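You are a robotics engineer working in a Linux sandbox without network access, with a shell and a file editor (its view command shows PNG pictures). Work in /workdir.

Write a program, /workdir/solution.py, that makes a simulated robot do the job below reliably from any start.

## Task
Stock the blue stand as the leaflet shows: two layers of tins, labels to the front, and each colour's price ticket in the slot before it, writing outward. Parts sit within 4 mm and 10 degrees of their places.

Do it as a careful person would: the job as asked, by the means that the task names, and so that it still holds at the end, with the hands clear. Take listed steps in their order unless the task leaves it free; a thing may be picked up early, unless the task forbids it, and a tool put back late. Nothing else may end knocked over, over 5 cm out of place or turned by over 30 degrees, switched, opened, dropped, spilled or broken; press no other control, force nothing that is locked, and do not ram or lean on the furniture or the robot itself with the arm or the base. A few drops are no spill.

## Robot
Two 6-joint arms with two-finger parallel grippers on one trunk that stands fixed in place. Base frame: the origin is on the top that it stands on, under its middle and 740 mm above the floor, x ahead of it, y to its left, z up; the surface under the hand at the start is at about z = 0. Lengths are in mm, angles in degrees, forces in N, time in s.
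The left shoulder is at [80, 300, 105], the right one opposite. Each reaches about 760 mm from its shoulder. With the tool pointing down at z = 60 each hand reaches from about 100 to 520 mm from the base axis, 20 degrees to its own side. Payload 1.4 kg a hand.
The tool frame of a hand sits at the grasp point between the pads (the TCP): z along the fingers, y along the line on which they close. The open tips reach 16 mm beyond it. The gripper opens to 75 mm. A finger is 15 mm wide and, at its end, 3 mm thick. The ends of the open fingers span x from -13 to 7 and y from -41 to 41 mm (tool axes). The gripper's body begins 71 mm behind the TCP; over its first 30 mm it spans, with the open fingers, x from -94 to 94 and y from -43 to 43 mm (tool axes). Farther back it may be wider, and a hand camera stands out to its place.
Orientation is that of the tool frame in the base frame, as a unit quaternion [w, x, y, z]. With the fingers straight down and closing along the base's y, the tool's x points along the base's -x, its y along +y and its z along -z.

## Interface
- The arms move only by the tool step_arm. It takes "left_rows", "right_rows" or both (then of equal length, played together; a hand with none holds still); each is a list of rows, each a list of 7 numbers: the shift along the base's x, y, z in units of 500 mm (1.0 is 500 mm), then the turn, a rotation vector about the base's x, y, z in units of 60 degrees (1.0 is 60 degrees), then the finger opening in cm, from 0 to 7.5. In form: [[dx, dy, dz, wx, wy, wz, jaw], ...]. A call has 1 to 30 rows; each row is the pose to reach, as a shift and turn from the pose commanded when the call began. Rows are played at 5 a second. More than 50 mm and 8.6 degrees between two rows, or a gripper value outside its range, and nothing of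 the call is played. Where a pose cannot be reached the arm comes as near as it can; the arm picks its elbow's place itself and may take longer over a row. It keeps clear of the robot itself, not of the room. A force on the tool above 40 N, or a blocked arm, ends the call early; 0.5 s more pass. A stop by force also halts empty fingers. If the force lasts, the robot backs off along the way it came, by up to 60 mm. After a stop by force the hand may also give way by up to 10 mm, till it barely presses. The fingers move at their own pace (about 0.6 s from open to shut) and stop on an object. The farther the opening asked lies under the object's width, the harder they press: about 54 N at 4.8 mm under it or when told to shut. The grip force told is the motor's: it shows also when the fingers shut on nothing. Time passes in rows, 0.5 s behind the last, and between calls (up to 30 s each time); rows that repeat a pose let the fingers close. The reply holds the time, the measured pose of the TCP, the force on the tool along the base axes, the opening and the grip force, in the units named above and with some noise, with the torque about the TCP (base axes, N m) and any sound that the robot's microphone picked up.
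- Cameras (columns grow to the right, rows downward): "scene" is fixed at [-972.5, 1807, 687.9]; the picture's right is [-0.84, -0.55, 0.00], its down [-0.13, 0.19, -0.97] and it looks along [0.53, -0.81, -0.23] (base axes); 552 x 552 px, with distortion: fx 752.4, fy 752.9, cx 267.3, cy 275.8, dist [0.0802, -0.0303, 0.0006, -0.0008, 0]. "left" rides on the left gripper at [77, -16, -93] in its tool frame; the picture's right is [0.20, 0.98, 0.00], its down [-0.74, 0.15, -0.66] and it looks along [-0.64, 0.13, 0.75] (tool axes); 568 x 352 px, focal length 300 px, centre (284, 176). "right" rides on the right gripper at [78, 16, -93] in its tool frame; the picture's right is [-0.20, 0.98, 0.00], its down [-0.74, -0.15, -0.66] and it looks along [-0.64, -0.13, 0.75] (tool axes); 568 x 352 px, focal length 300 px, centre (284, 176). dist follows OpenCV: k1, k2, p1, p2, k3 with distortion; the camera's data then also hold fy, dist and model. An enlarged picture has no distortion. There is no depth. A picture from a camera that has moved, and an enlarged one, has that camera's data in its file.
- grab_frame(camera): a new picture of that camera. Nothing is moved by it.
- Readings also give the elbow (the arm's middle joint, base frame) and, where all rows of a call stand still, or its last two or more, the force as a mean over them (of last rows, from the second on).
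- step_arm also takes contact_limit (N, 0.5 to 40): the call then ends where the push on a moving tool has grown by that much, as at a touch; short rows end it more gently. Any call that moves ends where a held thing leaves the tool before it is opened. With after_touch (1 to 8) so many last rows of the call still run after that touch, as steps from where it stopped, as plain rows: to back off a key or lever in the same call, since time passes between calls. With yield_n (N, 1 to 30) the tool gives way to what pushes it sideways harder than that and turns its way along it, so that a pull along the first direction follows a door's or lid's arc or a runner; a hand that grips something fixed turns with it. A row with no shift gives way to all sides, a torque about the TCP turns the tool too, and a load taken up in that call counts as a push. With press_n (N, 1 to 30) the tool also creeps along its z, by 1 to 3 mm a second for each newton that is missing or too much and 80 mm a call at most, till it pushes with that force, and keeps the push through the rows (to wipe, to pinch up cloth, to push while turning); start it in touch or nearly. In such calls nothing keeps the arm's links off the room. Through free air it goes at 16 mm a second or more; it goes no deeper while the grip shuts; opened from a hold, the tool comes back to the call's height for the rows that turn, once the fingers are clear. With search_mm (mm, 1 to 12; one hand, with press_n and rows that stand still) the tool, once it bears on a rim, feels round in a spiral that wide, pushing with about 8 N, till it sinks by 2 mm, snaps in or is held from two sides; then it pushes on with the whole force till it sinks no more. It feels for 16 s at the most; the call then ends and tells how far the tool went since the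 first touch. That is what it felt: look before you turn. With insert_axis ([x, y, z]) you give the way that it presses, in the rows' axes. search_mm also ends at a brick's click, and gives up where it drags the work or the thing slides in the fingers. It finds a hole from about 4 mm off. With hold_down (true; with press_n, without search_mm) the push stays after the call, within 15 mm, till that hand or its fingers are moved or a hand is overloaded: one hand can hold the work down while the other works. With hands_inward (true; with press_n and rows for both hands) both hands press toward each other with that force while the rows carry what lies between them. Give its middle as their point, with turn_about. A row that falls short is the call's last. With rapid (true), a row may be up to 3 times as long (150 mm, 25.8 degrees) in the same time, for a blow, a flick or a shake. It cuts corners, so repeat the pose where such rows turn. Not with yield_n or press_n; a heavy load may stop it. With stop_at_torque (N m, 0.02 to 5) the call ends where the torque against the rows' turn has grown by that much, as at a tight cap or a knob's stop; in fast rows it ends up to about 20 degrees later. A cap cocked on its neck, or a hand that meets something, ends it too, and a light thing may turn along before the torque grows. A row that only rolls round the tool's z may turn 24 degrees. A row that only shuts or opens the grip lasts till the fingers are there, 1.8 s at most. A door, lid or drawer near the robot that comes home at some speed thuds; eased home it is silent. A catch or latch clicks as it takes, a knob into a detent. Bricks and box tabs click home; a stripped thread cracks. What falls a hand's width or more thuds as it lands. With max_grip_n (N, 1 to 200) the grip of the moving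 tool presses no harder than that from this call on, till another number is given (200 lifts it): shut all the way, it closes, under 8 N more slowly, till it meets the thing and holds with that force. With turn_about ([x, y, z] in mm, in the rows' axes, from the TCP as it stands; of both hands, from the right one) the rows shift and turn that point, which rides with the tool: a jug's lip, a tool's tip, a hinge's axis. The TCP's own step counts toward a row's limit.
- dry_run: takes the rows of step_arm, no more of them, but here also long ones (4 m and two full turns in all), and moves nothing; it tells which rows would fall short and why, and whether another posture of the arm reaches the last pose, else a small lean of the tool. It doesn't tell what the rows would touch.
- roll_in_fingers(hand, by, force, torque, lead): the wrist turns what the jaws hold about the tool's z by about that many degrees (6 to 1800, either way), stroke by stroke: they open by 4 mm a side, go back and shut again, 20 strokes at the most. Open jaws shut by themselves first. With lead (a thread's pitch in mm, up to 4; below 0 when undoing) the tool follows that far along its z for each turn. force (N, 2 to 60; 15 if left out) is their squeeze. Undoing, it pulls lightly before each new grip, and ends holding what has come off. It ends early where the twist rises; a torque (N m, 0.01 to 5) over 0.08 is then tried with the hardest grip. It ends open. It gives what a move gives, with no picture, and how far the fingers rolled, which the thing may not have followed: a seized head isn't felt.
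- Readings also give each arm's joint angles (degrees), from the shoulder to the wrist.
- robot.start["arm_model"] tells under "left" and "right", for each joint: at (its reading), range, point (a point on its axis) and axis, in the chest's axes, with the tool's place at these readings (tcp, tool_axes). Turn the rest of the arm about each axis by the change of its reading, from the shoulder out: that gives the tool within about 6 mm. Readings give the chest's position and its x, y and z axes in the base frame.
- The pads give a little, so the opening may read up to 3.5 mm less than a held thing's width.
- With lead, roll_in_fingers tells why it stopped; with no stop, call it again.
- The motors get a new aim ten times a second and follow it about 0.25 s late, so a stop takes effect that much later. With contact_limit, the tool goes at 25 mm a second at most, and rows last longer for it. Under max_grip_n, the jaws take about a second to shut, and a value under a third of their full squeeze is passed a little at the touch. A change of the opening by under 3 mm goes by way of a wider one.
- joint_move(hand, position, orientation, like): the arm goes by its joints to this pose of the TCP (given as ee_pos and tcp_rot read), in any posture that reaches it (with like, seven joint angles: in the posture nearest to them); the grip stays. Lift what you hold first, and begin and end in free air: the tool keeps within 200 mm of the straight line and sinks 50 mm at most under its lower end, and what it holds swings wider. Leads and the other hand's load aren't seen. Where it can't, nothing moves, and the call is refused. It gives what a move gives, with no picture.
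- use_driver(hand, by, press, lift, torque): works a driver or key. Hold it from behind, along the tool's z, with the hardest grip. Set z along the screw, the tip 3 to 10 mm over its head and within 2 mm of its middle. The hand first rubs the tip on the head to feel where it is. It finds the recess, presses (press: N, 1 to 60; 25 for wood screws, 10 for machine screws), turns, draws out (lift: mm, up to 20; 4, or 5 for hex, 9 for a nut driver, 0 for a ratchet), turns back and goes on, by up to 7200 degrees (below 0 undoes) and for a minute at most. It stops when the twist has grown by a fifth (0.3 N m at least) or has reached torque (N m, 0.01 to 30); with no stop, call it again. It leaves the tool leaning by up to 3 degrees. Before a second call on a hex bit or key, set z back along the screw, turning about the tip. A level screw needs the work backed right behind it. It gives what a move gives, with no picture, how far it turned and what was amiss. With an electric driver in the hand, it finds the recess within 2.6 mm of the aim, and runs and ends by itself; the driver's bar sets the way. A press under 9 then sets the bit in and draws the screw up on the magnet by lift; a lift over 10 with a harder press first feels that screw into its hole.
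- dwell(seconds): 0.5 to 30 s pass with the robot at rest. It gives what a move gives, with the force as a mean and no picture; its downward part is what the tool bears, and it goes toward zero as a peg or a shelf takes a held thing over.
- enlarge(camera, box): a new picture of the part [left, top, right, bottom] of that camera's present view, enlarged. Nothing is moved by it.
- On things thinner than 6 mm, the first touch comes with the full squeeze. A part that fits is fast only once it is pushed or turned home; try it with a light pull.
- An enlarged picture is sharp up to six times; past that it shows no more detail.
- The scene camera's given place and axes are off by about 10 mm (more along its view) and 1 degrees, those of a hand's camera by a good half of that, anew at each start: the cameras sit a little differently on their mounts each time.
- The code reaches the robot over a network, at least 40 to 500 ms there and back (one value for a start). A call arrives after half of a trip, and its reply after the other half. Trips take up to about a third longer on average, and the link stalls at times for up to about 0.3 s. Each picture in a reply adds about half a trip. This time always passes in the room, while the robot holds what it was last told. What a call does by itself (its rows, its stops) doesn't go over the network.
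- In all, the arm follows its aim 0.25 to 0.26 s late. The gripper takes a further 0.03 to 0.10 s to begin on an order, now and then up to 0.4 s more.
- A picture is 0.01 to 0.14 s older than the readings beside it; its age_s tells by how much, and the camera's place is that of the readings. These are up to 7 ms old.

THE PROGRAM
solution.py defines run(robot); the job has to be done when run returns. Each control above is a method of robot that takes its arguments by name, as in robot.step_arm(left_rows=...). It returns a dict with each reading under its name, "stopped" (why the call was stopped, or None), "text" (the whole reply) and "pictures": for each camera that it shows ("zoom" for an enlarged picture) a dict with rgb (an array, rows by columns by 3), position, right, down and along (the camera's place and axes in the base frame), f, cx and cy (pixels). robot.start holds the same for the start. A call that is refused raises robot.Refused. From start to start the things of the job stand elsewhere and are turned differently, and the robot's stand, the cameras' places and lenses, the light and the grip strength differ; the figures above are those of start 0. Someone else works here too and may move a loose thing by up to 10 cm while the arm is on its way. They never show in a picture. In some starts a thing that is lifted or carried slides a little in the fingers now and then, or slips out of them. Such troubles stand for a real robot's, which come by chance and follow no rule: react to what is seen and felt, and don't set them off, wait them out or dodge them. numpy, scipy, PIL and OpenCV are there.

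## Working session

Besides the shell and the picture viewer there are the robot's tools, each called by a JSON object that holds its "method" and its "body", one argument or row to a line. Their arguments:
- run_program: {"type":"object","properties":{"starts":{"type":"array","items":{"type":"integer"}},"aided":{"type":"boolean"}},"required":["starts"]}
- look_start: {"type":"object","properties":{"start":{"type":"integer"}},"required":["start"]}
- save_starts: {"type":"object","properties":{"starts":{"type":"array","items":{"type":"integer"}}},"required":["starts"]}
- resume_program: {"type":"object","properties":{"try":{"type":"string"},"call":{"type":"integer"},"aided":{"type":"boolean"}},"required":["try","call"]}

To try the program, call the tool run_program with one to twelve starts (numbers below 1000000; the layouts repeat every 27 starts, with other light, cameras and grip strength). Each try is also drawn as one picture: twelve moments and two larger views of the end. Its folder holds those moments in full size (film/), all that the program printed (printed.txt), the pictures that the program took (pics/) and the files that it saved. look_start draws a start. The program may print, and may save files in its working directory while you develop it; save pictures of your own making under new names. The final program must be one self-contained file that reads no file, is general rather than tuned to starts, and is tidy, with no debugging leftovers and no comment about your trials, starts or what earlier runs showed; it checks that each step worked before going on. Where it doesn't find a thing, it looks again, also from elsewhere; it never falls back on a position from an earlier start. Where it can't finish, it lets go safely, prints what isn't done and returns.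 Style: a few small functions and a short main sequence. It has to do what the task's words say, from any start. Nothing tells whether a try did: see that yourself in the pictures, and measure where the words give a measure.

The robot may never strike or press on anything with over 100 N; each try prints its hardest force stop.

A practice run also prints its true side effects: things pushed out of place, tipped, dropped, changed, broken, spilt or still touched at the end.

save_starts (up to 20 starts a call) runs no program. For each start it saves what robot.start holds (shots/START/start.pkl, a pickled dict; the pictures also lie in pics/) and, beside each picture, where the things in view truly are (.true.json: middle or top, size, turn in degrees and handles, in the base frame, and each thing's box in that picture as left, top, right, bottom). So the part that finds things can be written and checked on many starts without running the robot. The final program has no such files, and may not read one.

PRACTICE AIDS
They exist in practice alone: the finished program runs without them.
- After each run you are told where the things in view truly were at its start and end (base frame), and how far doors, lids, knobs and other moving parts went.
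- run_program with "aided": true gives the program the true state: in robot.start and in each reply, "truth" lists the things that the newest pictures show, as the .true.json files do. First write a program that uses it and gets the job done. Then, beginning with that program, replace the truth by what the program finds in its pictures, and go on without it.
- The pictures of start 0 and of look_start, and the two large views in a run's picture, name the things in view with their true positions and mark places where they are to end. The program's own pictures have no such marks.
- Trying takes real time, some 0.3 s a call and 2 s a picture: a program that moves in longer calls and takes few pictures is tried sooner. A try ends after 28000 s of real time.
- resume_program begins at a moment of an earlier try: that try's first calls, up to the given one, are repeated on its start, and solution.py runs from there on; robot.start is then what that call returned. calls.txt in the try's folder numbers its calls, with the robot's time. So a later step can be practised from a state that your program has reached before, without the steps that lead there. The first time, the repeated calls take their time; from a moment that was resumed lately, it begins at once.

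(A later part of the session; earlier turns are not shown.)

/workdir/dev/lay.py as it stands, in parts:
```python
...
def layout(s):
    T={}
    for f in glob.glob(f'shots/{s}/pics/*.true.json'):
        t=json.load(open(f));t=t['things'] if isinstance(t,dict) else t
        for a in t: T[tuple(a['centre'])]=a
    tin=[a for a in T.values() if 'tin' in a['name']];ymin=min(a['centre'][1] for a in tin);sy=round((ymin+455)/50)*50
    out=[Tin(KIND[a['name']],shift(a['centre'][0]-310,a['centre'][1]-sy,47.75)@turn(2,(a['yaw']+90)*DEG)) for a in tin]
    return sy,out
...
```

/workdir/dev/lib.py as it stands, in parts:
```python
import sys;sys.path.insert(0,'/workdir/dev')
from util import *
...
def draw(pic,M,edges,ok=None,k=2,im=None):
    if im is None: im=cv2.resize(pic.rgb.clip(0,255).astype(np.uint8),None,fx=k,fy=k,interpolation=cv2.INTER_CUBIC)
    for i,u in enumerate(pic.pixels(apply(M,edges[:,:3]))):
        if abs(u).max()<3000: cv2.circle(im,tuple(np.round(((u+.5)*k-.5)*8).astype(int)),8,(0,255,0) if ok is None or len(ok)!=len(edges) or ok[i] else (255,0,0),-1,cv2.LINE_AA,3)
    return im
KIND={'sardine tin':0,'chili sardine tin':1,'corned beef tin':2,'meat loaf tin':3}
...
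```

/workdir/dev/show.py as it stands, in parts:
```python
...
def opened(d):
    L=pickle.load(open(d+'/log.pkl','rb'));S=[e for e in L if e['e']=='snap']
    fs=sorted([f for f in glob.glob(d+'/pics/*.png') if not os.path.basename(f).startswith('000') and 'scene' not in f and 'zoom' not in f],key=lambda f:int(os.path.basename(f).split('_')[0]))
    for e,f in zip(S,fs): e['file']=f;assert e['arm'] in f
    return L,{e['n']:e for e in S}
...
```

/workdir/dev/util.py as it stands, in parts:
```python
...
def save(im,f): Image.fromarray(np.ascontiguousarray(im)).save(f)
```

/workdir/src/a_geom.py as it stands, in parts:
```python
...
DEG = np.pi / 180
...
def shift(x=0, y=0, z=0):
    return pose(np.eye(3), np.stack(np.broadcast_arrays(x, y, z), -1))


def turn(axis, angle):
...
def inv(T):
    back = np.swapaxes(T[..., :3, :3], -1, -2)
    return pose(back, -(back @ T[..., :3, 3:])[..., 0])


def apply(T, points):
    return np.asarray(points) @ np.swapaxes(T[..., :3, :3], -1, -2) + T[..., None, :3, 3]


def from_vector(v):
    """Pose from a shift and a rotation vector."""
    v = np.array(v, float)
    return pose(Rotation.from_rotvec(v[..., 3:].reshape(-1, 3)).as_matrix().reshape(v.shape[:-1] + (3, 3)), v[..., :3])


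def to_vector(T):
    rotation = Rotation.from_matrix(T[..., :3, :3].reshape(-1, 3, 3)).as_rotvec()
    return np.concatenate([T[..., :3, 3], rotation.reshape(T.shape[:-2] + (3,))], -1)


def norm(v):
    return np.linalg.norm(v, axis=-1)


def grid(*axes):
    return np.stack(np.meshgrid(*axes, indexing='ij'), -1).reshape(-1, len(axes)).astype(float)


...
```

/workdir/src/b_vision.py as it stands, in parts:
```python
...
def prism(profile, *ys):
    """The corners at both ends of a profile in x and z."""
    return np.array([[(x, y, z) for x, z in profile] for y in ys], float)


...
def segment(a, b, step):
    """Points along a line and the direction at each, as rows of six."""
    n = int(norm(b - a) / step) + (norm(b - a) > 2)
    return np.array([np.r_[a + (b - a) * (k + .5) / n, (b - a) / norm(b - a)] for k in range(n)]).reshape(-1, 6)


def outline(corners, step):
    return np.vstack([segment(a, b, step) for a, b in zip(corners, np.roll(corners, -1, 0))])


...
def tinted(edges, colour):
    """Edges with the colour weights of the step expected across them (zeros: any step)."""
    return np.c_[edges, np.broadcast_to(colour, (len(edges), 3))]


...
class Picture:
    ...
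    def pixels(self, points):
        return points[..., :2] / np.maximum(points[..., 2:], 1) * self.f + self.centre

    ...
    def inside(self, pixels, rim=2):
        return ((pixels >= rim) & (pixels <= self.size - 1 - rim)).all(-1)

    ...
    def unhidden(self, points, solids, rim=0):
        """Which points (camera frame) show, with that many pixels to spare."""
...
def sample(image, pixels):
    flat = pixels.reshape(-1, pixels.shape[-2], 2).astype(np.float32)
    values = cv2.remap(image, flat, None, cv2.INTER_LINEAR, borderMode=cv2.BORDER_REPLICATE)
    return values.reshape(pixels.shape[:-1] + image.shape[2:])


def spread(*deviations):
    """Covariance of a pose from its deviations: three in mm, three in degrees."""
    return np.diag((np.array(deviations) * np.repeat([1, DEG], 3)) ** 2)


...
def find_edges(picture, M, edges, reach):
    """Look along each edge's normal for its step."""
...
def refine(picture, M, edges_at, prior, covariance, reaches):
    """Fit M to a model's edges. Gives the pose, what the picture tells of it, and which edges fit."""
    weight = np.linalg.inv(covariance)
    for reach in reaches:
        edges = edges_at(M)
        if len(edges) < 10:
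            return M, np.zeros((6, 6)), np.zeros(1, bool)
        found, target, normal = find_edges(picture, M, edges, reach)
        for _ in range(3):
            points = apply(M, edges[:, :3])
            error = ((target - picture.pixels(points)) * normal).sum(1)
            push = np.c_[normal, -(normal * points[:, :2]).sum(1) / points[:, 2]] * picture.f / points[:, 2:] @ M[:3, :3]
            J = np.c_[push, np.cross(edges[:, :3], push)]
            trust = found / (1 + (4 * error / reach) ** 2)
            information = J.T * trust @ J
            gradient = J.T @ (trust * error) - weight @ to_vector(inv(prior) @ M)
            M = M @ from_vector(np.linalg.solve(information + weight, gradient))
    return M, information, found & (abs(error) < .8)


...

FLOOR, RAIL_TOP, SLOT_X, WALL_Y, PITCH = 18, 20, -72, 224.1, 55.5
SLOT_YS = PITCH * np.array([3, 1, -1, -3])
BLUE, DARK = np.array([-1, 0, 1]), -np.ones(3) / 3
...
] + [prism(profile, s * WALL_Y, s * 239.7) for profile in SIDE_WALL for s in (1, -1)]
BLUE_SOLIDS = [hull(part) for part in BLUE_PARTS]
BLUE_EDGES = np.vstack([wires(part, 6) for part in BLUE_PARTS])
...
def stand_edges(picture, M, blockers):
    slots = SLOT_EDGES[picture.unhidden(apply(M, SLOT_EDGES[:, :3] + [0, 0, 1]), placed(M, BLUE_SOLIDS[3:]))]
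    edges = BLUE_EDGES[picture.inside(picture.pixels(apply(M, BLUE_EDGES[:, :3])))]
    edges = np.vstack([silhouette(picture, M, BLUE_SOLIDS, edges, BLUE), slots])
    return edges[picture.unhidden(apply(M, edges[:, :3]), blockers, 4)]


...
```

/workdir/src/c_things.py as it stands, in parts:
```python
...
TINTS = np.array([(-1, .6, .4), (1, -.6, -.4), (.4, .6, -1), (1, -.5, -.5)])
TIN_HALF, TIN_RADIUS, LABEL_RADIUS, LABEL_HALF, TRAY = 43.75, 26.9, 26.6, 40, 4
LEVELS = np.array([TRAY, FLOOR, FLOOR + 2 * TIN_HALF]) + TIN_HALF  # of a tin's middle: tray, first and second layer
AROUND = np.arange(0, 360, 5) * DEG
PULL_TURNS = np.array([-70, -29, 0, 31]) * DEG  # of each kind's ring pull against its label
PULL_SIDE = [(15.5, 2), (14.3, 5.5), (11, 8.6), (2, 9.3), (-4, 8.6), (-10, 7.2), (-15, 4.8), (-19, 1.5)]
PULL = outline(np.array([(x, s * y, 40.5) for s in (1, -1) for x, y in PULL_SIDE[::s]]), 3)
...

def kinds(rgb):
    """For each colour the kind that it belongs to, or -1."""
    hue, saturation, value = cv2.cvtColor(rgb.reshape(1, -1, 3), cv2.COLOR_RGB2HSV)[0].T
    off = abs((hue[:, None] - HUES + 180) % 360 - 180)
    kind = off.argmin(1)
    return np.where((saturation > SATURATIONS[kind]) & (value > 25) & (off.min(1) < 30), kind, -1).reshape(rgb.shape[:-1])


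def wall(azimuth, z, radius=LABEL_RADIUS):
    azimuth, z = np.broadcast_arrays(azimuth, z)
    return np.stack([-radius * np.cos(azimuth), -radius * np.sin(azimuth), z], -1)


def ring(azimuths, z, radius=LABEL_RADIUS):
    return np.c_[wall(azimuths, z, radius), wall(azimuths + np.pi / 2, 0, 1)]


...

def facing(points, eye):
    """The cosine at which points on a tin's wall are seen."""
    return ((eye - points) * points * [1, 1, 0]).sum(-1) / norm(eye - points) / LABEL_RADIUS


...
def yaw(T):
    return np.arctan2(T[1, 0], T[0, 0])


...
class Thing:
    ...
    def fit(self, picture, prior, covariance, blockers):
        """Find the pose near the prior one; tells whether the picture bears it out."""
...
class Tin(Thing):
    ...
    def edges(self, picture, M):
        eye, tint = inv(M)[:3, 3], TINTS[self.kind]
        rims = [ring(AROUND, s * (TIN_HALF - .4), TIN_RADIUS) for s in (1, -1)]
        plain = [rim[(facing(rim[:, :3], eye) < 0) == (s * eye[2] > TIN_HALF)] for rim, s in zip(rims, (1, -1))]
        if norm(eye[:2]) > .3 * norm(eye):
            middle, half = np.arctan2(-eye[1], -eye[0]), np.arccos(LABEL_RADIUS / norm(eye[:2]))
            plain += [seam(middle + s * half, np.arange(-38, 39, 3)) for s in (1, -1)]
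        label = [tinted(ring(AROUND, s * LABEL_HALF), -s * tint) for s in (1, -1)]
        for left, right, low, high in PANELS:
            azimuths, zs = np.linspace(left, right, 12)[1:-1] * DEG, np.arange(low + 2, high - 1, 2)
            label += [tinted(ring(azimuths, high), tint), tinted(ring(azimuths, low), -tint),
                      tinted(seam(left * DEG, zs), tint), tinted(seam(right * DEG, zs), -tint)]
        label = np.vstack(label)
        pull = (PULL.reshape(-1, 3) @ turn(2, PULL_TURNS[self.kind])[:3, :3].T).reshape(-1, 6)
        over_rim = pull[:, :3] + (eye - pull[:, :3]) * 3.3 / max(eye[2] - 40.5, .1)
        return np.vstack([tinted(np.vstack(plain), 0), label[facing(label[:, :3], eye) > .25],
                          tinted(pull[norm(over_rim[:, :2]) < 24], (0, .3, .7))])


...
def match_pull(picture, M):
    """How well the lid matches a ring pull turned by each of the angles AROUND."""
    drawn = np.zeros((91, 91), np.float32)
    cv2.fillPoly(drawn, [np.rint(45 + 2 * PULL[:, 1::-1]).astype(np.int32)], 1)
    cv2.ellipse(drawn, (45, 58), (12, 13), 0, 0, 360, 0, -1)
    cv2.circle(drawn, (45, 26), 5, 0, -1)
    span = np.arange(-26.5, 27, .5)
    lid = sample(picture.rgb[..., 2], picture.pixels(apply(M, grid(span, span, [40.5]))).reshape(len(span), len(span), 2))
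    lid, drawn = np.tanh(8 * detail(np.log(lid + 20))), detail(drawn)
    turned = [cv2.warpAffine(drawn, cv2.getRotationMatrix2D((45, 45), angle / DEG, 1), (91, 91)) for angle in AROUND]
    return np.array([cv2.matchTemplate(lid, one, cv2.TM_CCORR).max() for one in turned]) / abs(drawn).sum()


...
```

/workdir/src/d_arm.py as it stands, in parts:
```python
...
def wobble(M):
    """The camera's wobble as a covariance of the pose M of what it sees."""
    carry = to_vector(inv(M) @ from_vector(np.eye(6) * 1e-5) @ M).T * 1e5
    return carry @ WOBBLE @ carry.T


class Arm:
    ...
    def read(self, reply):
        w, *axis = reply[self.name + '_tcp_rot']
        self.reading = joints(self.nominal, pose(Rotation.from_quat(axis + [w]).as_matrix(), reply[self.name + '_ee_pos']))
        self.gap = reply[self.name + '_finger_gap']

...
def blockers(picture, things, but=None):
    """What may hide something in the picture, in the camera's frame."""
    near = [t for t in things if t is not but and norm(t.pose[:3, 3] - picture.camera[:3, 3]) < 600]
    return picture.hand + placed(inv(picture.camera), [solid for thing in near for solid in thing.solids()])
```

```bash
cd /workdir; export OMP_NUM_THREADS=1; cat > dev/truth.py <<'E'
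from show import *
def standy(d):
    s=int(d.rstrip('/').split('start')[-1]);from lay import layout
    return layout(s%27)[0]
def truths(e,sy):
    return [(KIND[a['name']],shift(a['centre'][0]-310,a['centre'][1]-sy,a['centre'][2])@turn(2,(a['yaw']+90)*DEG),a) for a in e['truth'] or [] if a['name'] in KIND]
def matched(dirs):
    out=[]
    for d in dirs:
        L,S=opened(d);sy=standy(d)
        for f in L:
            if f['e']=='fit' and f['shape']=='Tin':
                e=S[f['n']];c=[T for k,T,a in truths(e,sy) if k==f['kind'] and norm((T-f['pose'])[:3,3])<15]
                if c:
                    T=c[0].copy()
                    if not f['held']: T[2,3]=LEVELS[abs(LEVELS-T[2,3]).argmin()]
                    out.append((d,e,f,T))
    return out
def stats(R):
    np.set_printoptions(precision=1)
    for name,sel in (('tray near',lambda e,f,T:not f['held'] and T[2,3]<50 and norm((e['camera']-T)[:3,3])<220),('tray far',lambda e,f,T:not f['held'] and T[2,3]<50 and norm((e['camera']-T)[:3,3])>=220),('l1',lambda e,f,T:not f['held'] and 50<T[2,3]<70),('l2',lambda e,f,T:not f['held'] and T[2,3]>100),('held low',lambda e,f,T:f['held'] and T[2,3]<100),('held high',lambda e,f,T:f['held'] and T[2,3]>100)):
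      for arm in ('left','right'):
        A=[(e,f,T) for d,e,f,T in R if sel(e,f,T) and e['arm']==arm];ok=[a for a in A if a[1]['ok']]
        if len(ok)<3: continue
        E=np.array([np.r_[(f['pose']-T)[:3,3],((yaw(f['pose'])-yaw(T))/DEG+180)%360-180,((f['pose']-T)[:3,3]@(T-e['camera'])[:3,3])/norm((T-e['camera'])[:3,3])] for e,f,T in ok])
        print('%-10s %-5s %3d/%3d'%(name,arm,len(ok),len(A)),'mean',E.mean(0),'sd',E.std(0),'max',abs(E).max(0),'q %.2f'%np.mean([f['q'][1] for e,f,T in ok]))
    for k in range(4): print(k,np.round([g([((yaw(f['pose'])-yaw(T))/DEG+180)%360-180 for d,e,f,T in R if f['ok'] and f['kind']==k and f['held']==h] or [0]) for h in (0,1) for g in (np.mean,np.std)],1),end='; ')
    print()
if __name__=='__main__': stats(matched(sys.argv[1:]))
E
python3 dev/truth.py runs/014_start*
```

```text
tray near  left   32/ 32 mean [ 0.8 -0.3 -2.   1.1  2.6] sd [1.  1.6 0.9 2.5 1.1] max [2.6 3.9 4.2 8.5 5.3] q 0.70
tray near  right  58/ 63 mean [ 0.4 -0.4 -1.8  1.3  2.2] sd [1.3 1.5 0.9 2.2 1.2] max [4.  3.4 4.9 6.5 4.5] q 0.73
tray far   left   49/ 50 mean [ 0.8  0.1 -1.9  0.6  2.2] sd [1.3 1.3 1.6 2.5 2. ] max [5.7 3.9 4.9 7.9 6.4] q 0.69
tray far   right  50/ 50 mean [ 0.3 -0.4 -1.6 -0.6  1.9] sd [1.  1.2 1.2 3.4 1.4] max [3.  3.7 3.6 8.3 5. ] q 0.70
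l1         left   20/ 21 mean [ 0.9 -0.5 -2.3 -1.   2.5] sd [1.1 0.9 0.6 4.4 1.2] max [ 3.9  2.3  4.  11.6  5.8] q 0.69
l1         right  53/ 62 mean [ 1.2  0.4 -2.1  0.8  2.4] sd [0.8 1.  0.8 2.3 1.1] max [2.4 3.1 3.8 6.9 4.9] q 0.64
l2         left   19/ 19 mean [ 1.1 -0.5 -2.2  0.6  2.4] sd [0.7 0.5 0.5 2.8 0.8] max [2.8 1.3 3.2 7.9 4.3] q 0.69
l2         right  49/ 55 mean [ 1.   1.5 -2.4  1.9  3.1] sd [1.2 1.1 0.9 2.4 1.4] max [3.2 4.3 3.6 5.8 5.4] q 0.64
held low   left   15/ 19 mean [ 1.  -1.3 -1.7  0.8  2.5] sd [0.8 1.5 0.5 2.  1.2] max [2.5 4.5 3.  6.9 5.2] q 0.66
held low   right  27/ 42 mean [ 1.2 -0.  -1.5  0.7  1.7] sd [0.8 0.6 0.5 1.4 0.9] max [3.9 1.6 2.8 6.3 4.9] q 0.68
held high  left   54/ 55 mean [ 0.9 -1.1 -1.6  1.2  2.1] sd [0.8 1.4 0.5 2.3 1.4] max [ 5.2  6.2  3.2 10.3  7.2] q 0.70
held high  right  92/ 92 mean [ 0.8  0.4 -1.6  0.7  1.7] sd [0.5 0.7 0.4 1.2 0.6] max [1.8 1.8 2.8 5.1 2.9] q 0.67
0 [2.1 2.3 1.6 1.7]; 1 [-2.1  3.1  0.2  0.9]; 2 [1.  1.8 0.7 1. ]; 3 [1.7 2.8 1.2 3.1]; 
```

```bash
cd /workdir; export OMP_NUM_THREADS=1; cat > /tmp/q.py <<'E'
import sys;sys.path.insert(0,'/workdir/dev')
from truth import *
R=matched(['runs/014_start0','runs/014_start9']);ims=[]
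def crop(d,e,f,k=4,w=110,h=130):
    p=pic(e);t=Tin(f['kind'],f['pose']);M=inv(p.camera)@t.pose;E=t.edges(p,M);found,target,normal=find_edges(p,M,E,2);err=((target-p.pixels(apply(M,E[:,:3])))*normal).sum(1)
    im=draw(p,M,E,found&(abs(err)<.8),k);c=p.pixels(apply(M,[[0,0,20]]))[0].clip([w*.75,h],[568-w*.75,352-h]).astype(int)
    im=im[(c[1]-h)*k:(c[1]+h)*k,(c[0]-82)*k:(c[0]+82)*k].copy();cv2.putText(im,'%s %d %.2f'%(d[-2:],e['n'],f['q'][1]),(5,25),0,.8,(255,255,0),2);return im
bad=[r for r in R if not r[2]['ok']];good=[r for r in R if r[2]['ok'] and r[2]['held'] and r[2]['kind']==1]
save(np.hstack([crop(*r[:3]) for r in [good[0],bad[0],bad[-1]]]),'/tmp/a.png')
E
python3 /tmp/q.py
```

```text
(no output)
```

View /tmp/a.png

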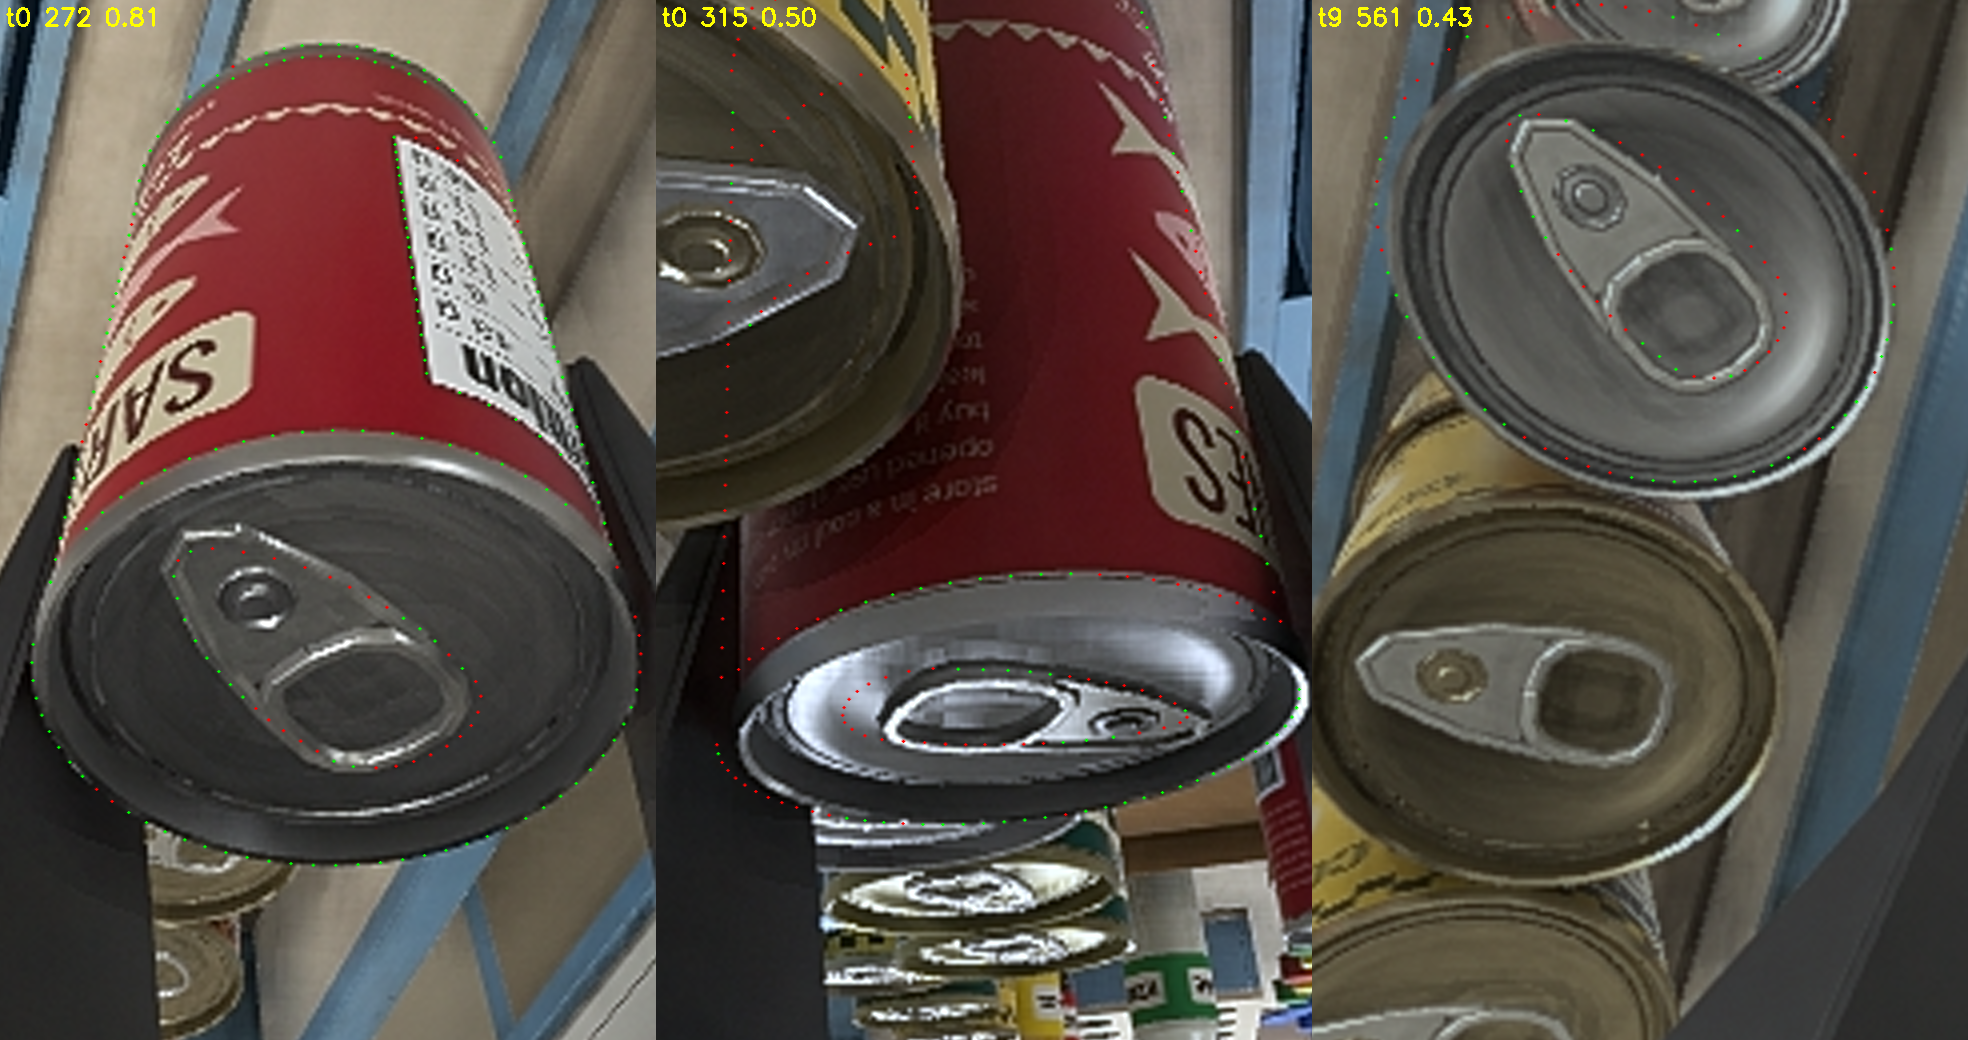

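```bash
cd /workdir; export OMP_NUM_THREADS=1; cat > /tmp/q.py <<'E'
import sys;sys.path.insert(0,'/workdir/dev')
from truth import *
R=matched(glob.glob('runs/014_start*'));span=np.arange(-28,28.01,.125);n=len(span)
zs=[40.5,41.5,42.5];acc=np.zeros((4,3,n,n));cnt=np.zeros(4)
az=np.arange(-180,180,.5)*DEG;hs=np.arange(45,-45,-.25);lab=np.zeros((4,len(hs),len(az),3));lw=np.zeros((4,len(hs),len(az)))
for d,e,f,T in R:
    if not f['ok'] or f['q'][1]<.6 or norm((e['camera']-T)[:3,3])>210: continue
    p=pic(e);t=Tin(f['kind'],f['pose']);k=t.kind
    def ed(M):
        E=t.edges(p,M);E=E[(E[:,6:]!=(0,.3,.7)).any(1)];return E[p.unhidden(apply(M,E[:,:3]),p.hand,2)]
    M=inv(p.camera)@t.pose;M,_,good=refine(p,M,ed,M,spread(2,2,2,1 if f['held'] else .3,1 if f['held'] else .3,3),(2,2))
    M=M@turn(2,yaw(T)-yaw(p.camera@M));eye=inv(M)[:3,3]
    if eye[2]-42>.45*norm(eye-[0,0,42]):
        for i,z in enumerate(zs):
            im=sample(p.rgb[...,2],p.pixels(apply(M@turn(2,PULL_TURNS[k]),grid(span,span,[z]))).reshape(n,n,2));im=np.log(im+20);acc[k,i]+=np.tanh(4*(im-cv2.GaussianBlur(im,(0,0),25)))
        cnt[k]+=1
    P=wall(az[None],hs[:,None]);X=apply(M,P.reshape(-1,3)).reshape(P.shape);w=(facing(P,eye)-.35).clip(0)*p.inside(p.pixels(X))*(1 if f['held'] else .1)
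    im=sample(p.rgb,p.pixels(X));lab[k]+=im*w[...,None];lw[k]+=w
print(cnt);acc/=cnt[:,None,None,None];A=acc.mean(0);print([np.abs(np.gradient(a[100:-100,100:-100])).mean() for a in A])
def g(a): 
    im=np.repeat((128+a*160).clip(0,255).astype(np.uint8)[...,None],3,2).copy()
    for u in PULL[:,:2]: cv2.circle(im,tuple(((u[::-1]+28)*8).round().astype(int)),1,(255,0,0),-1)
    return im
save(np.vstack([np.hstack([g(a) for a in A]+[0*g(A[0])]),np.hstack([g(a[1]) for a in acc])]),'/tmp/a.png')
L=(lab/(lw[...,None]+1e-6)).clip(0,255).astype(np.uint8);np.save('/tmp/lab.npy',L);np.save('/tmp/lid.npy',acc);save(np.vstack([np.hstack(L[:2]),np.hstack(L[2:])]),'/tmp/b.png')
E
python3 /tmp/q.py
```

```text
[51. 42. 64. 19.]
[np.float64(0.013371040105271306), np.float64(0.017960803936152514), np.float64(0.014989285391958445)]
```

View /tmp/a.png

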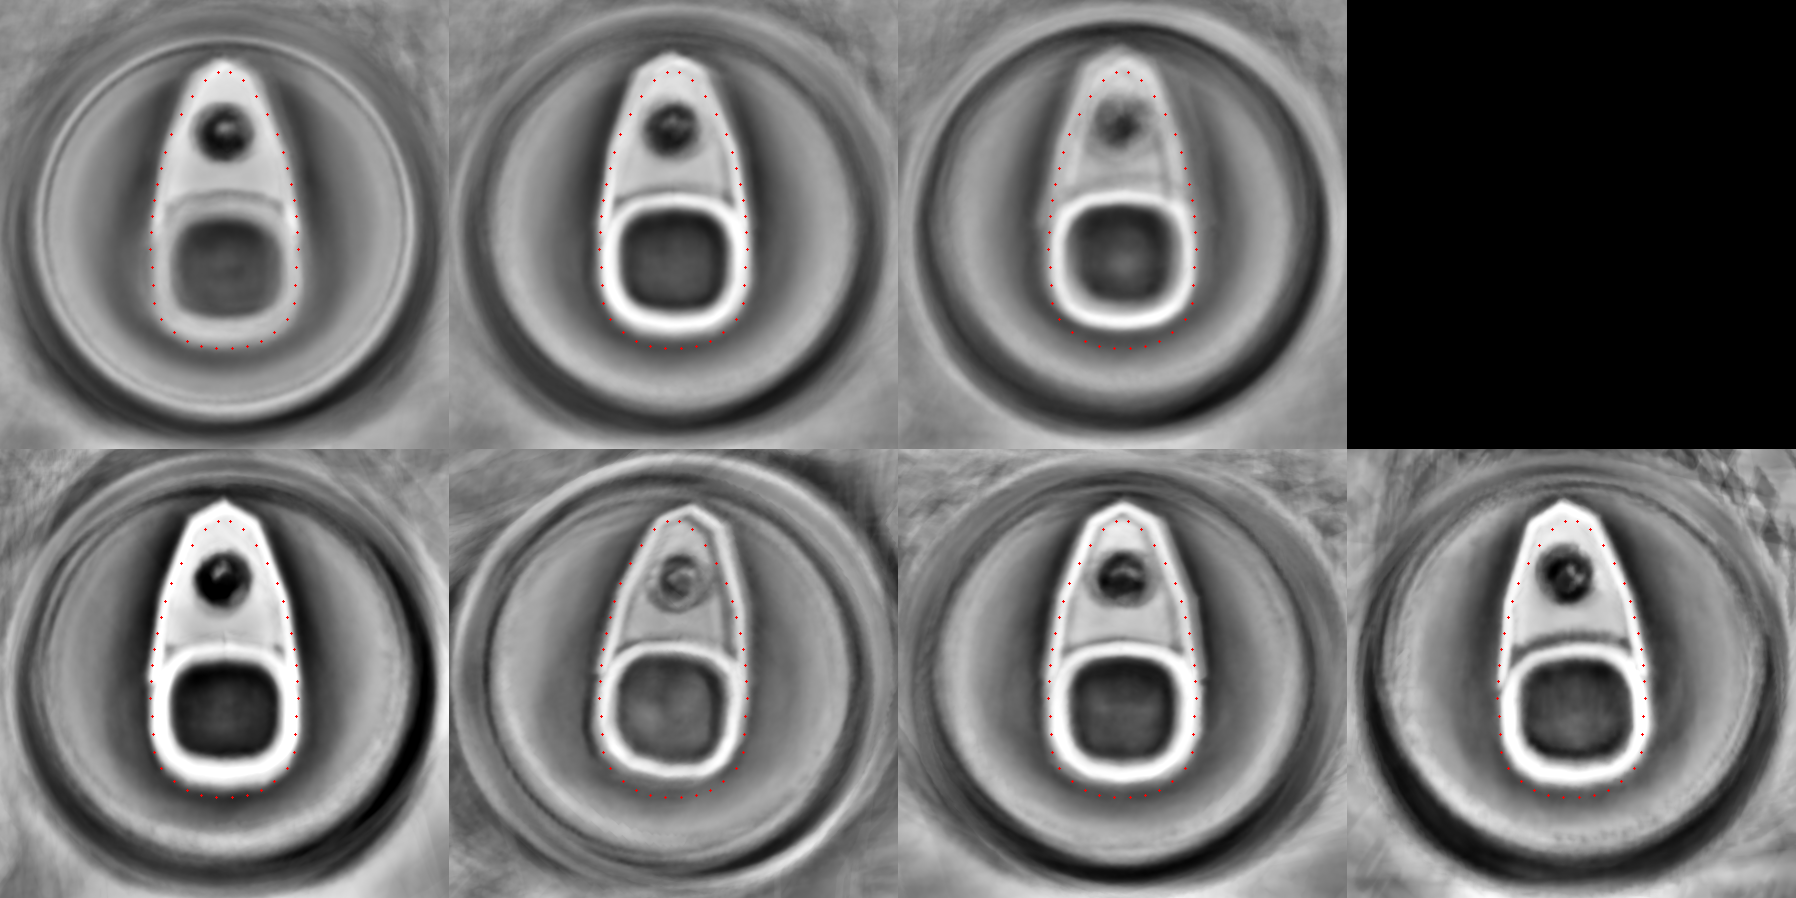

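View /tmp/b.png

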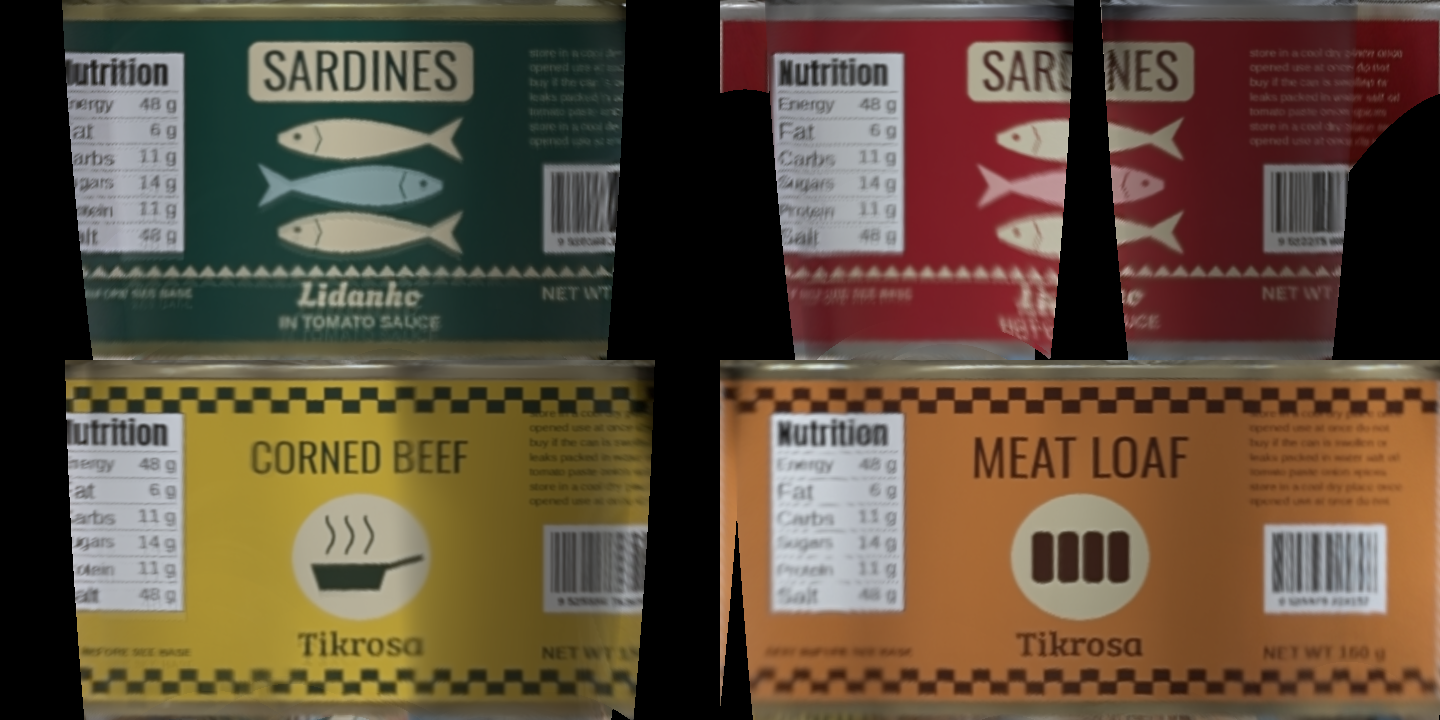

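```bash
cd /workdir; export OMP_NUM_THREADS=1; python3 - <<'E'
p='src/c_things.py';s=open(p).read()
old=s[s.index("PULL_TURNS ="):s.index("def kinds")]
new='''PULL_TURNS, PULL_Z = np.array([-1.2, -.6, 0, .6]), 41.5  # of each kind's ring pull against its label
PULL_SIDE = [(14.1, 2), (12.7, 6.2), (9.5, 8.8), (4.5, 9.4), (-3, 9), (-10.5, 7.6), (-19.6, 4.1), (-21.6, 0)]
PULL = outline(np.array([(x, s * y, PULL_Z) for s in (1, -1) for x, y in PULL_SIDE[::s]]), 3)


'''
s=s.replace(old,new)
s=s.replace('''def facing(points, eye):''','''def field(*corners):
    """The outline of a pale field on a label, from corners given by the way round the tin and the height."""
    round_, z, _, onward, up, _ = outline(np.c_[corners, np.zeros(len(corners))], 2.5).T
    azimuths = round_ / LABEL_RADIUS
    return np.c_[wall(azimuths, z), wall(azimuths + np.pi / 2, up, onward)]


def oblong(left, right, low, high):
    return field((left, high), (right, high), (right, low), (left, low))


PANELS = np.vstack([oblong(-71.7, -40.9, -18, 31.8), oblong(42.7, 71, -18, 4)])
TITLE, DISC = oblong(-26.1, 26.1, 19.7, 34.5), field(*np.c_[np.sin(AROUND[::2]), np.cos(AROUND[::2])] * 15.9 - (0, 4))


def facing(points, eye):''')
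old=s[s.index("        label = [tinted(ring(AROUND, s * LABEL_HALF)"):s.index("        pull = (PULL")]
new='''        label = tinted(np.vstack([ring(AROUND, -LABEL_HALF), ring(AROUND, LABEL_HALF) * [1, 1, 1, -1, -1, -1], PANELS,
                                  TITLE if self.kind < 2 else DISC]), tint)
'''
s=s.replace(old,new)
s=s.replace("* 3.3 / max(eye[2] - 40.5, .1)","* (TIN_HALF - PULL_Z) / max(eye[2] - PULL_Z, .1)").replace("grid(span, span, [40.5])","grid(span, span, [PULL_Z])")
s=s.replace("cv2.ellipse(drawn, (45, 58), (12, 13), 0, 0, 360, 0, -1)","cv2.circle(drawn, (45, 54), 13, 0, -1)").replace("cv2.circle(drawn, (45, 26), 5, 0, -1)","cv2.circle(drawn, (45, 21), 6, 0, -1)")
open(p,'w').write(s)
p='src/b_vision.py';s=open(p).read()
s=s.replace("+ (norm(b - a) > 2)","+ (norm(b - a) > 2)")
open(p,'w').write(s)
E
cat > dev/joint.py <<'E'
# joint least squares of the stand's and the tin's edge positions against the truth
from truth import *
from collections import defaultdict
def jac(p,M,E,normal):
    pts=apply(M,E[:,:3]);push=np.c_[normal,-(normal*pts[:,:2]).sum(1)/pts[:,2]]*p.f/pts[:,2:]@M[:3,:3];return push,np.c_[push,np.cross(E[:,:3],push)]
def meas(p,M,E):
    found,target,normal=find_edges(p,M,E,2.5);err=((target-p.pixels(apply(M,E[:,:3])))*normal).sum(1);return err,found/(1+(err/.8)**2),*jac(p,M,E,normal)
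def stand_rows(E,push):
    for e,u in zip(E,push):
        x,y,z=e[:3];d=e[3:6];sg=np.sign(y)
        if abs(d[1])>.99: yield [(('L',round(x,1),round(z,1),'x'),u[0]),(('L',round(x,1),round(z,1),'z'),u[2])]
        else:
            n=np.cross(d,[0,1,0]);n=n*np.sign(n@[.3,0,1]);c=n@e[:3];key=('E',round(abs(y),1),round(n[0],2),round(c,1)) if e[6]!=DARK[0] else ('slot end',int(round((abs(y)%111-55.5)/34)),0,0)
            yield [(key+('y',),u[1]*sg)]+([(key+('n',),u@n)] if key[0]=='E' else [])
def tin_rows(E,push,kind):
    for e,u in zip(E,push):
        r=norm(e[:2]);rad=np.r_[e[:2]/r,0];z=e[2];tan=np.cross([0,0,1],rad)
        if e[7]==.3 and e[6]==0: n=np.cross(e[3:6],[0,0,1]);yield [(('pull','z'),u[2]),(('pull','out'),u@n*np.sign(n@rad)),(('pull','turn'),u@tan*r/20),(('pull','x'),u@turn(2,PULL_TURNS[kind])[:3,0])]
        elif not e[6:].any():
            if abs(z)>42: yield [(('rim',z>0,'r'),u@rad),(('rim',z>0,'z'),u[2])]
            else: yield [(('side','r'),u@rad)]
        elif abs(e[5])<.01 and abs(abs(z+4)-15.9)>.3: yield [(('ring',round(z,1)),u[2]),(('label','r'),u@rad)]
        elif abs(e[5])>.9999: yield [(('seam',round(np.arctan2(-e[1],-e[0])*LABEL_RADIUS,1)),u@tan),(('label','r'),u@rad)]
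        else: yield [(('disc','z'),u[2]),(('disc','t'),u@tan),(('disc','r'),u@np.cross(e[3:6],rad)),(('label','r'),u@rad)]
idx={};H=np.zeros((400,400));g=np.zeros(400);cnt=defaultdict(float);npic=0;Q=[]
for d in sys.argv[1:]:
    L,S=opened(d);sy=standy(d);F=defaultdict(list)
    for _,e,f,T in matched([d]):
        if f['ok'] and norm((e['camera']-T)[:3,3])<300: F[e['n']].append((f,T))
    for n,e in S.items():
        if e['sight'] is None or (n not in F and n>85): continue
        p=pic(e);things=[globals()[c](k,T) for c,k,T in e['things']];M=inv(p.camera);bl=blockers(p,things)
        M,_,good=refine(p,M,lambda M:stand_edges(p,M,bl),M,spread(3,3,3,.5,.5,.5),(3,2));E=stand_edges(p,M,bl)
        if len(E)<30: continue
        err,w,push,J=meas(p,M,E);nl=6+6*len(F[n]);blocks=[(err,w,np.c_[J,np.zeros((len(J),nl-6))],list(stand_rows(E,push)))]
        Hl=np.zeros((nl,nl));gl=np.zeros(nl);Hl[:6,:6]=np.linalg.inv(spread(10,10,10,2,2,2))
        for i,(f,T) in enumerate(F[n]):
            t=Tin(f['kind'],f['pose']);b2=blockers(p,[x for x in things if norm((x.pose-t.pose)[:3,3])>25])
            def ed(Mt): E=t.edges(p,Mt);return E[p.unhidden(apply(Mt,E[:,:3]),b2,2)]
            Mt=inv(p.camera)@t.pose;Mt,_,good=refine(p,Mt,ed,Mt,spread(2,2,2,2 if f['held'] else .3,2 if f['held'] else .3,3),(3,2,2));E=ed(Mt);Q.append(good.mean())
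            k=slice(6+6*i,12+6*i);Hl[k,k]+=np.eye(6)*1e-3
            if len(E)<30: continue
            err,w,push,J=meas(p,Mt,E);JJ=np.zeros((len(J),nl));JJ[:,k]=J;blocks.append((err,w,JJ,list(tin_rows(E,push,t.kind))))
            def off(v): W=inv(M@from_vector(v[:6]))@Mt@from_vector(v[k]);return np.r_[(W-T)[:3,3],to_vector(inv(T)@W)[3:]]
            r=off(np.zeros(nl));A=np.transpose([(off(v*1e-5)-r)*1e5 for v in np.eye(nl)]);tl=3 if f['held'] else .3;W=np.linalg.inv(spread(.5,.5,.5 if f['held'] else .3,tl,tl,.6));Hl+=A.T@W@A;gl-=A.T@W@r
        Hg=np.zeros((400,400));Hx=np.zeros((400,nl));gg=np.zeros(400)
        for err,w,J,rows in blocks:
            B=np.zeros((len(err),400));w=w/.7**2
            for i,row in enumerate(rows):
                for key,v in row: B[i,idx.setdefault(key,len(idx))]=v;cnt[key]+=w[i]*.49
            Hl+=J.T*w@J;gl+=J.T@(w*err);Hg+=B.T*w@B;Hx+=B.T*w@J;gg+=B.T@(w*err)
        K=np.linalg.inv(Hl);H+=Hg-Hx@K@Hx.T;g+=gg-Hx@K@gl;npic+=1
C=np.linalg.inv(H/20+np.eye(400)/1.5**2);x=C@g/20;print(npic,'pictures; tin quality',np.mean(Q))
grp=defaultdict(list)
for k,i in idx.items():
    if cnt[k]>100: grp[k[:-1]].append('%s %+.2f~%.1f'%(k[-1],x[i],C[i,i]**.5))
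for k in sorted(grp,key=str): print(' '.join(map(str,k)),':',', '.join(grp[k]))
E
python3 dev/joint.py runs/014_start*
```

```text
537 pictures; tin quality 0.7528241137272006
E 224.1 -0.0 18.0 : y +0.20~0.2, n +0.26~0.2
E 224.1 -0.1 46.0 : y +0.21~0.3, n -0.44~0.4
E 224.1 -0.75 16.1 : y +0.16~0.3, n +0.00~0.4
E 224.1 0.0 83.0 : y +0.11~0.3, n -0.41~0.5
E 224.1 1.0 -58.9 : y +0.46~0.4, n -0.62~0.3
E 224.1 1.0 63.6 : y -0.42~0.3, n -1.46~0.3
E 238.8 0.0 96.8 : y +0.29~0.4, n -0.27~0.3
E 238.8 1.0 60.4 : y +0.14~0.4, n -0.47~0.3
E 239.7 -0.0 18.0 : y -0.22~0.3, n -0.79~0.5
E 239.7 -0.1 46.0 : y +0.11~0.2, n +0.02~0.2
E 239.7 -0.75 16.1 : y +0.12~0.2, n +0.40~0.3
E 239.7 0.0 83.0 : y +0.07~0.3, n +0.13~0.3
E 239.7 1.0 -58.9 : y -0.27~0.4, n -0.79~0.2
E 239.7 1.0 63.6 : y +0.54~0.4, n -0.10~0.8
E 240.0 0.0 20.0 : y +0.13~0.3, n +0.58~0.3
E 240.0 1.0 -80.5 : y -0.15~0.4, n -0.42~0.3
L -30.0 18.0 : x -0.88~0.2, z +0.60~0.2
L -32.6 21.1 : x +0.04~0.9, z +0.08~1.0
L -37.5 18.0 : x -0.24~0.2, z -0.38~0.3
L -37.5 21.1 : x -0.34~0.2, z +0.41~0.4
L -58.9 18.0 : x -0.58~0.3, z +0.55~0.8
L -58.9 40.2 : x -0.86~0.3, z -0.28~1.0
L -62.3 18.0 : x -0.38~0.2, z +1.92~0.4
L -62.3 20.0 : x -0.39~0.2, z -0.58~0.3
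L -69.5 20.0 : x -0.39~0.2, z -0.94~0.3
L -74.5 20.0 : x -0.55~0.2, z +0.16~0.3
L -80.5 0.0 : x -0.11~0.2, z -1.31~0.4
L -80.5 20.0 : x -0.34~0.2, z +0.41~0.4
L 30.0 18.0 : x +0.00~0.2, z -1.03~0.3
L 38.6 18.0 : x -0.51~0.3, z +0.98~1.3
L 38.6 21.4 : x -0.37~0.2, z -0.31~0.3
L 60.4 86.0 : x -0.48~0.2, z -0.11~0.3
L 60.4 96.1 : x -0.83~0.6, z -0.35~1.1
L 61.1 85.3 : x -0.03~0.3, z -0.58~0.3
L 74.1 96.8 : x -0.62~0.3, z +0.08~0.3
L 74.8 85.3 : x -0.33~0.5, z +0.48~1.2
L 74.8 96.1 : x -0.23~0.3, z -0.32~0.3
disc : z -1.06~0.2, t +0.15~0.1, r +0.00~0.0
label : r -0.43~0.1
pull : z -1.16~0.2, out -0.27~0.0, turn +0.01~0.1, x -0.11~0.1
rim False : r -0.34~0.1, z -1.17~0.3
rim True : r -0.45~0.1, z -1.37~0.2
ring : -40.0 -1.44~0.3, 40.0 -1.11~0.2, 4.0 -0.87~0.2, 34.5 -0.81~0.2, 19.7 -1.13~0.2, 31.8 -0.89~0.2, -18.0 -1.10~0.2
seam : 26.1 -0.02~0.2, -40.9 +0.35~0.1, -26.1 +0.27~0.1, 42.7 -0.19~0.1, -71.7 -0.17~0.3
side : r -0.35~0.0
slot end -1 0 0 : y +0.03~0.1
slot end 1 0 0 : y +0.06~0.1
```

```bash
cd /workdir; export OMP_NUM_THREADS=1; python3 - <<'E'
p='src/b_vision.py';s=open(p).read()
old=s[s.index("FLOOR, RAIL_TOP, SLOT_X"):s.index("BLUE_SOLIDS =")]
new='''FLOOR, RAIL_TOP, SLOT_X, WALL_Y, PITCH = 18, 21, -72.5, 224.3, 55.5
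SLOT_YS = PITCH * np.array([3, 1, -1, -3])
BLUE, DARK = np.array([-1, 0, 1]), -np.ones(3) / 3
SIDE_WALL = ([(-59.6, 19), (-59.6, 41.2), (20.3, 49.4), (63, 49.4), (63, 19)],
             [(20.3, 49.4), (50.4, 84), (63, 84), (63, 49.4)])
BLUE_PARTS = [  # the ticket rail, two guide strips, the cap of the back, the side walls
    prism([(-80.8, 0), (-80.8, RAIL_TOP), (-63, RAIL_TOP), (-63, 20)], -240, 240),
    prism([(-37.8, 18.8), (-37.8, 22.4), (-33, 22.4), (-30.8, 19.5)], -WALL_Y, WALL_Y),
    prism([(38.2, 19), (38.2, 22.2), (33, 22.2), (30, 18.2)], -WALL_Y, WALL_Y),
    prism([(61, 85.9), (59.9, 87), (59.9, 97), (60.6, 97.8), (73.5, 97.8), (74.5, 97), (74.5, 86.5)], -239, 239),
] + [prism(profile, s * WALL_Y, s * 239.8) for profile in SIDE_WALL for s in (1, -1)]
'''
s=s.replace(old,new)
s=s.replace("return M, information, found & (abs(error) < .8)","return M, information, found & (abs(error) < .6 + .15 * picture.f / points[:, 2])")
open(p,'w').write(s)
p='src/c_things.py';s=open(p).read()
s=s.replace("= 43.75, 26.9, 26.6, 40, 4","= 43.75, 26.5, 26.2, 40.1, 4").replace("s * (TIN_HALF - .4)","s * (TIN_HALF - .55)")
s=s.replace("oblong(-71.7, -40.9, -18, 31.8), oblong(42.7, 71, -18, 4)","oblong(-70.7, -40, -18, 32), oblong(41.9, 70, -18, 4.2)").replace("oblong(-26.1, 26.1, 19.7, 34.5)","oblong(-25.6, 25.6, 19.7, 34.7)").replace("* 15.9 - (0, 4)","* 15.8 - (0, 4)")
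s=s.replace("PULL_SIDE = [(14.1, 2), (12.7, 6.2), (9.5, 8.8), (4.5, 9.4), (-3, 9), (-10.5, 7.6), (-19.6, 4.1), (-21.6, 0)]","PULL_SIDE = [(13.7, 2), (12.4, 6), (9.3, 8.6), (4.4, 9.1), (-3, 8.7), (-10.5, 7.3), (-19.5, 3.9), (-21.4, 0)]")
open(p,'w').write(s)
E
cat > dev/refit.py <<'E'
# refit all logged tin fits with the present models
from truth import *
off=shift(-.4,0,1.1) if '014_' in sys.argv[1] else np.eye(4)
R=[];cache={}
for d,e,f,T in matched(sys.argv[1:]):
    if (d,e['n']) not in cache:
        cache.clear();e['camera']=off@e['camera'];p=pic(e);things=[globals()[c](k,off@X) for c,k,X in e['things']];M=inv(p.camera);bl=blockers(p,things)
        if e['sight'] is not None: M,_,good=refine(p,M,lambda M:stand_edges(p,M,bl),M,2*wobble(M),(3,2,2))
        cache[d,e['n']]=p,things,inv(M)@inv(p.camera);p.camera=inv(M)
    p,things,fix=cache[d,e['n']];t=Tin(f['kind'],None);prior=f['prior'] if not f['held'] else fix@off@f['prior'];t.pose=prior
    ok=t.fit(p,prior,f['cov'],blockers(p,[x for x in things if norm((x.pose-prior)[:3,3])>25]))
    R.append((d,e,dict(f,pose=t.pose,ok=ok,q=t.quality),T))
stats(R);pickle.dump(R,open('/tmp/R.pkl','wb'))
E
python3 dev/refit.py runs/014_start*
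```

```text
tray near  left   32/ 32 mean [-0.1 -0.  -0.2  0.   0.2] sd [0.6 1.  1.  0.9 1.1] max [1.5 2.4 2.7 2.7 2.9] q 0.82
tray near  right  59/ 63 mean [-0.6 -0.2  0.   0.3 -0.1] sd [1.  1.1 1.1 1.4 1.2] max [4.5 4.1 2.8 4.8 3.6] q 0.80
tray far   left   48/ 50 mean [-0.1  0.3  0.1 -0.2 -0.1] sd [1.  1.  1.4 1.1 1.7] max [2.8 3.9 3.3 4.1 4.5] q 0.74
tray far   right  49/ 50 mean [-0.5  0.   0.6 -0.2 -0.6] sd [0.9 1.1 1.3 0.9 1.6] max [3.1 2.7 3.1 3.1 3.8] q 0.75
l1         left   20/ 21 mean [ 0.2 -0.1 -0.7 -0.8  0.6] sd [0.7 0.5 0.5 2.  0.8] max [2.7 1.  2.3 8.2 3.6] q 0.79
l1         right  62/ 62 mean [ 0.4 -0.1 -0.7  0.3  0.7] sd [0.4 0.6 0.7 0.8 0.9] max [1.3 1.8 2.2 3.6 2.1] q 0.77
l2         left   19/ 19 mean [-0.1  0.1 -0.3 -0.2  0.1] sd [0.5 0.5 0.4 1.5 0.6] max [1.  1.3 1.1 5.5 1.8] q 0.80
l2         right  55/ 55 mean [ 0.1  0.5 -0.7  0.7  0.9] sd [0.5 0.7 0.6 1.  0.8] max [2.  2.1 2.4 3.4 2.8] q 0.80
held low   left   19/ 19 mean [ 0.2 -0.5 -0.4  0.3  0.6] sd [0.7 1.3 0.6 1.2 1.3] max [2.  3.8 2.2 4.4 4.3] q 0.78
held low   right  42/ 42 mean [ 0.4 -0.3 -0.1 -0.  -0.1] sd [0.6 0.6 0.4 0.6 0.7] max [2.2 1.3 1.1 1.8 2.2] q 0.79
held high  left   55/ 55 mean [-0.2  0.  -0.1  0.3 -0.2] sd [0.5 0.7 0.4 1.  0.6] max [1.3 2.5 0.9 4.9 2. ] q 0.85
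held high  right  92/ 92 mean [-0.1 -0.3 -0.  -0.1 -0.2] sd [0.5 0.5 0.4 0.6 0.5] max [1.2 1.8 0.9 2.3 1.6] q 0.83
0 [0.5 1.3 0.6 1.1]; 1 [-0.6  1.4 -0.2  0.5]; 2 [ 0.3  0.9 -0.1  0.5]; 3 [0.1 0.5 0.1 0.9]; 
```

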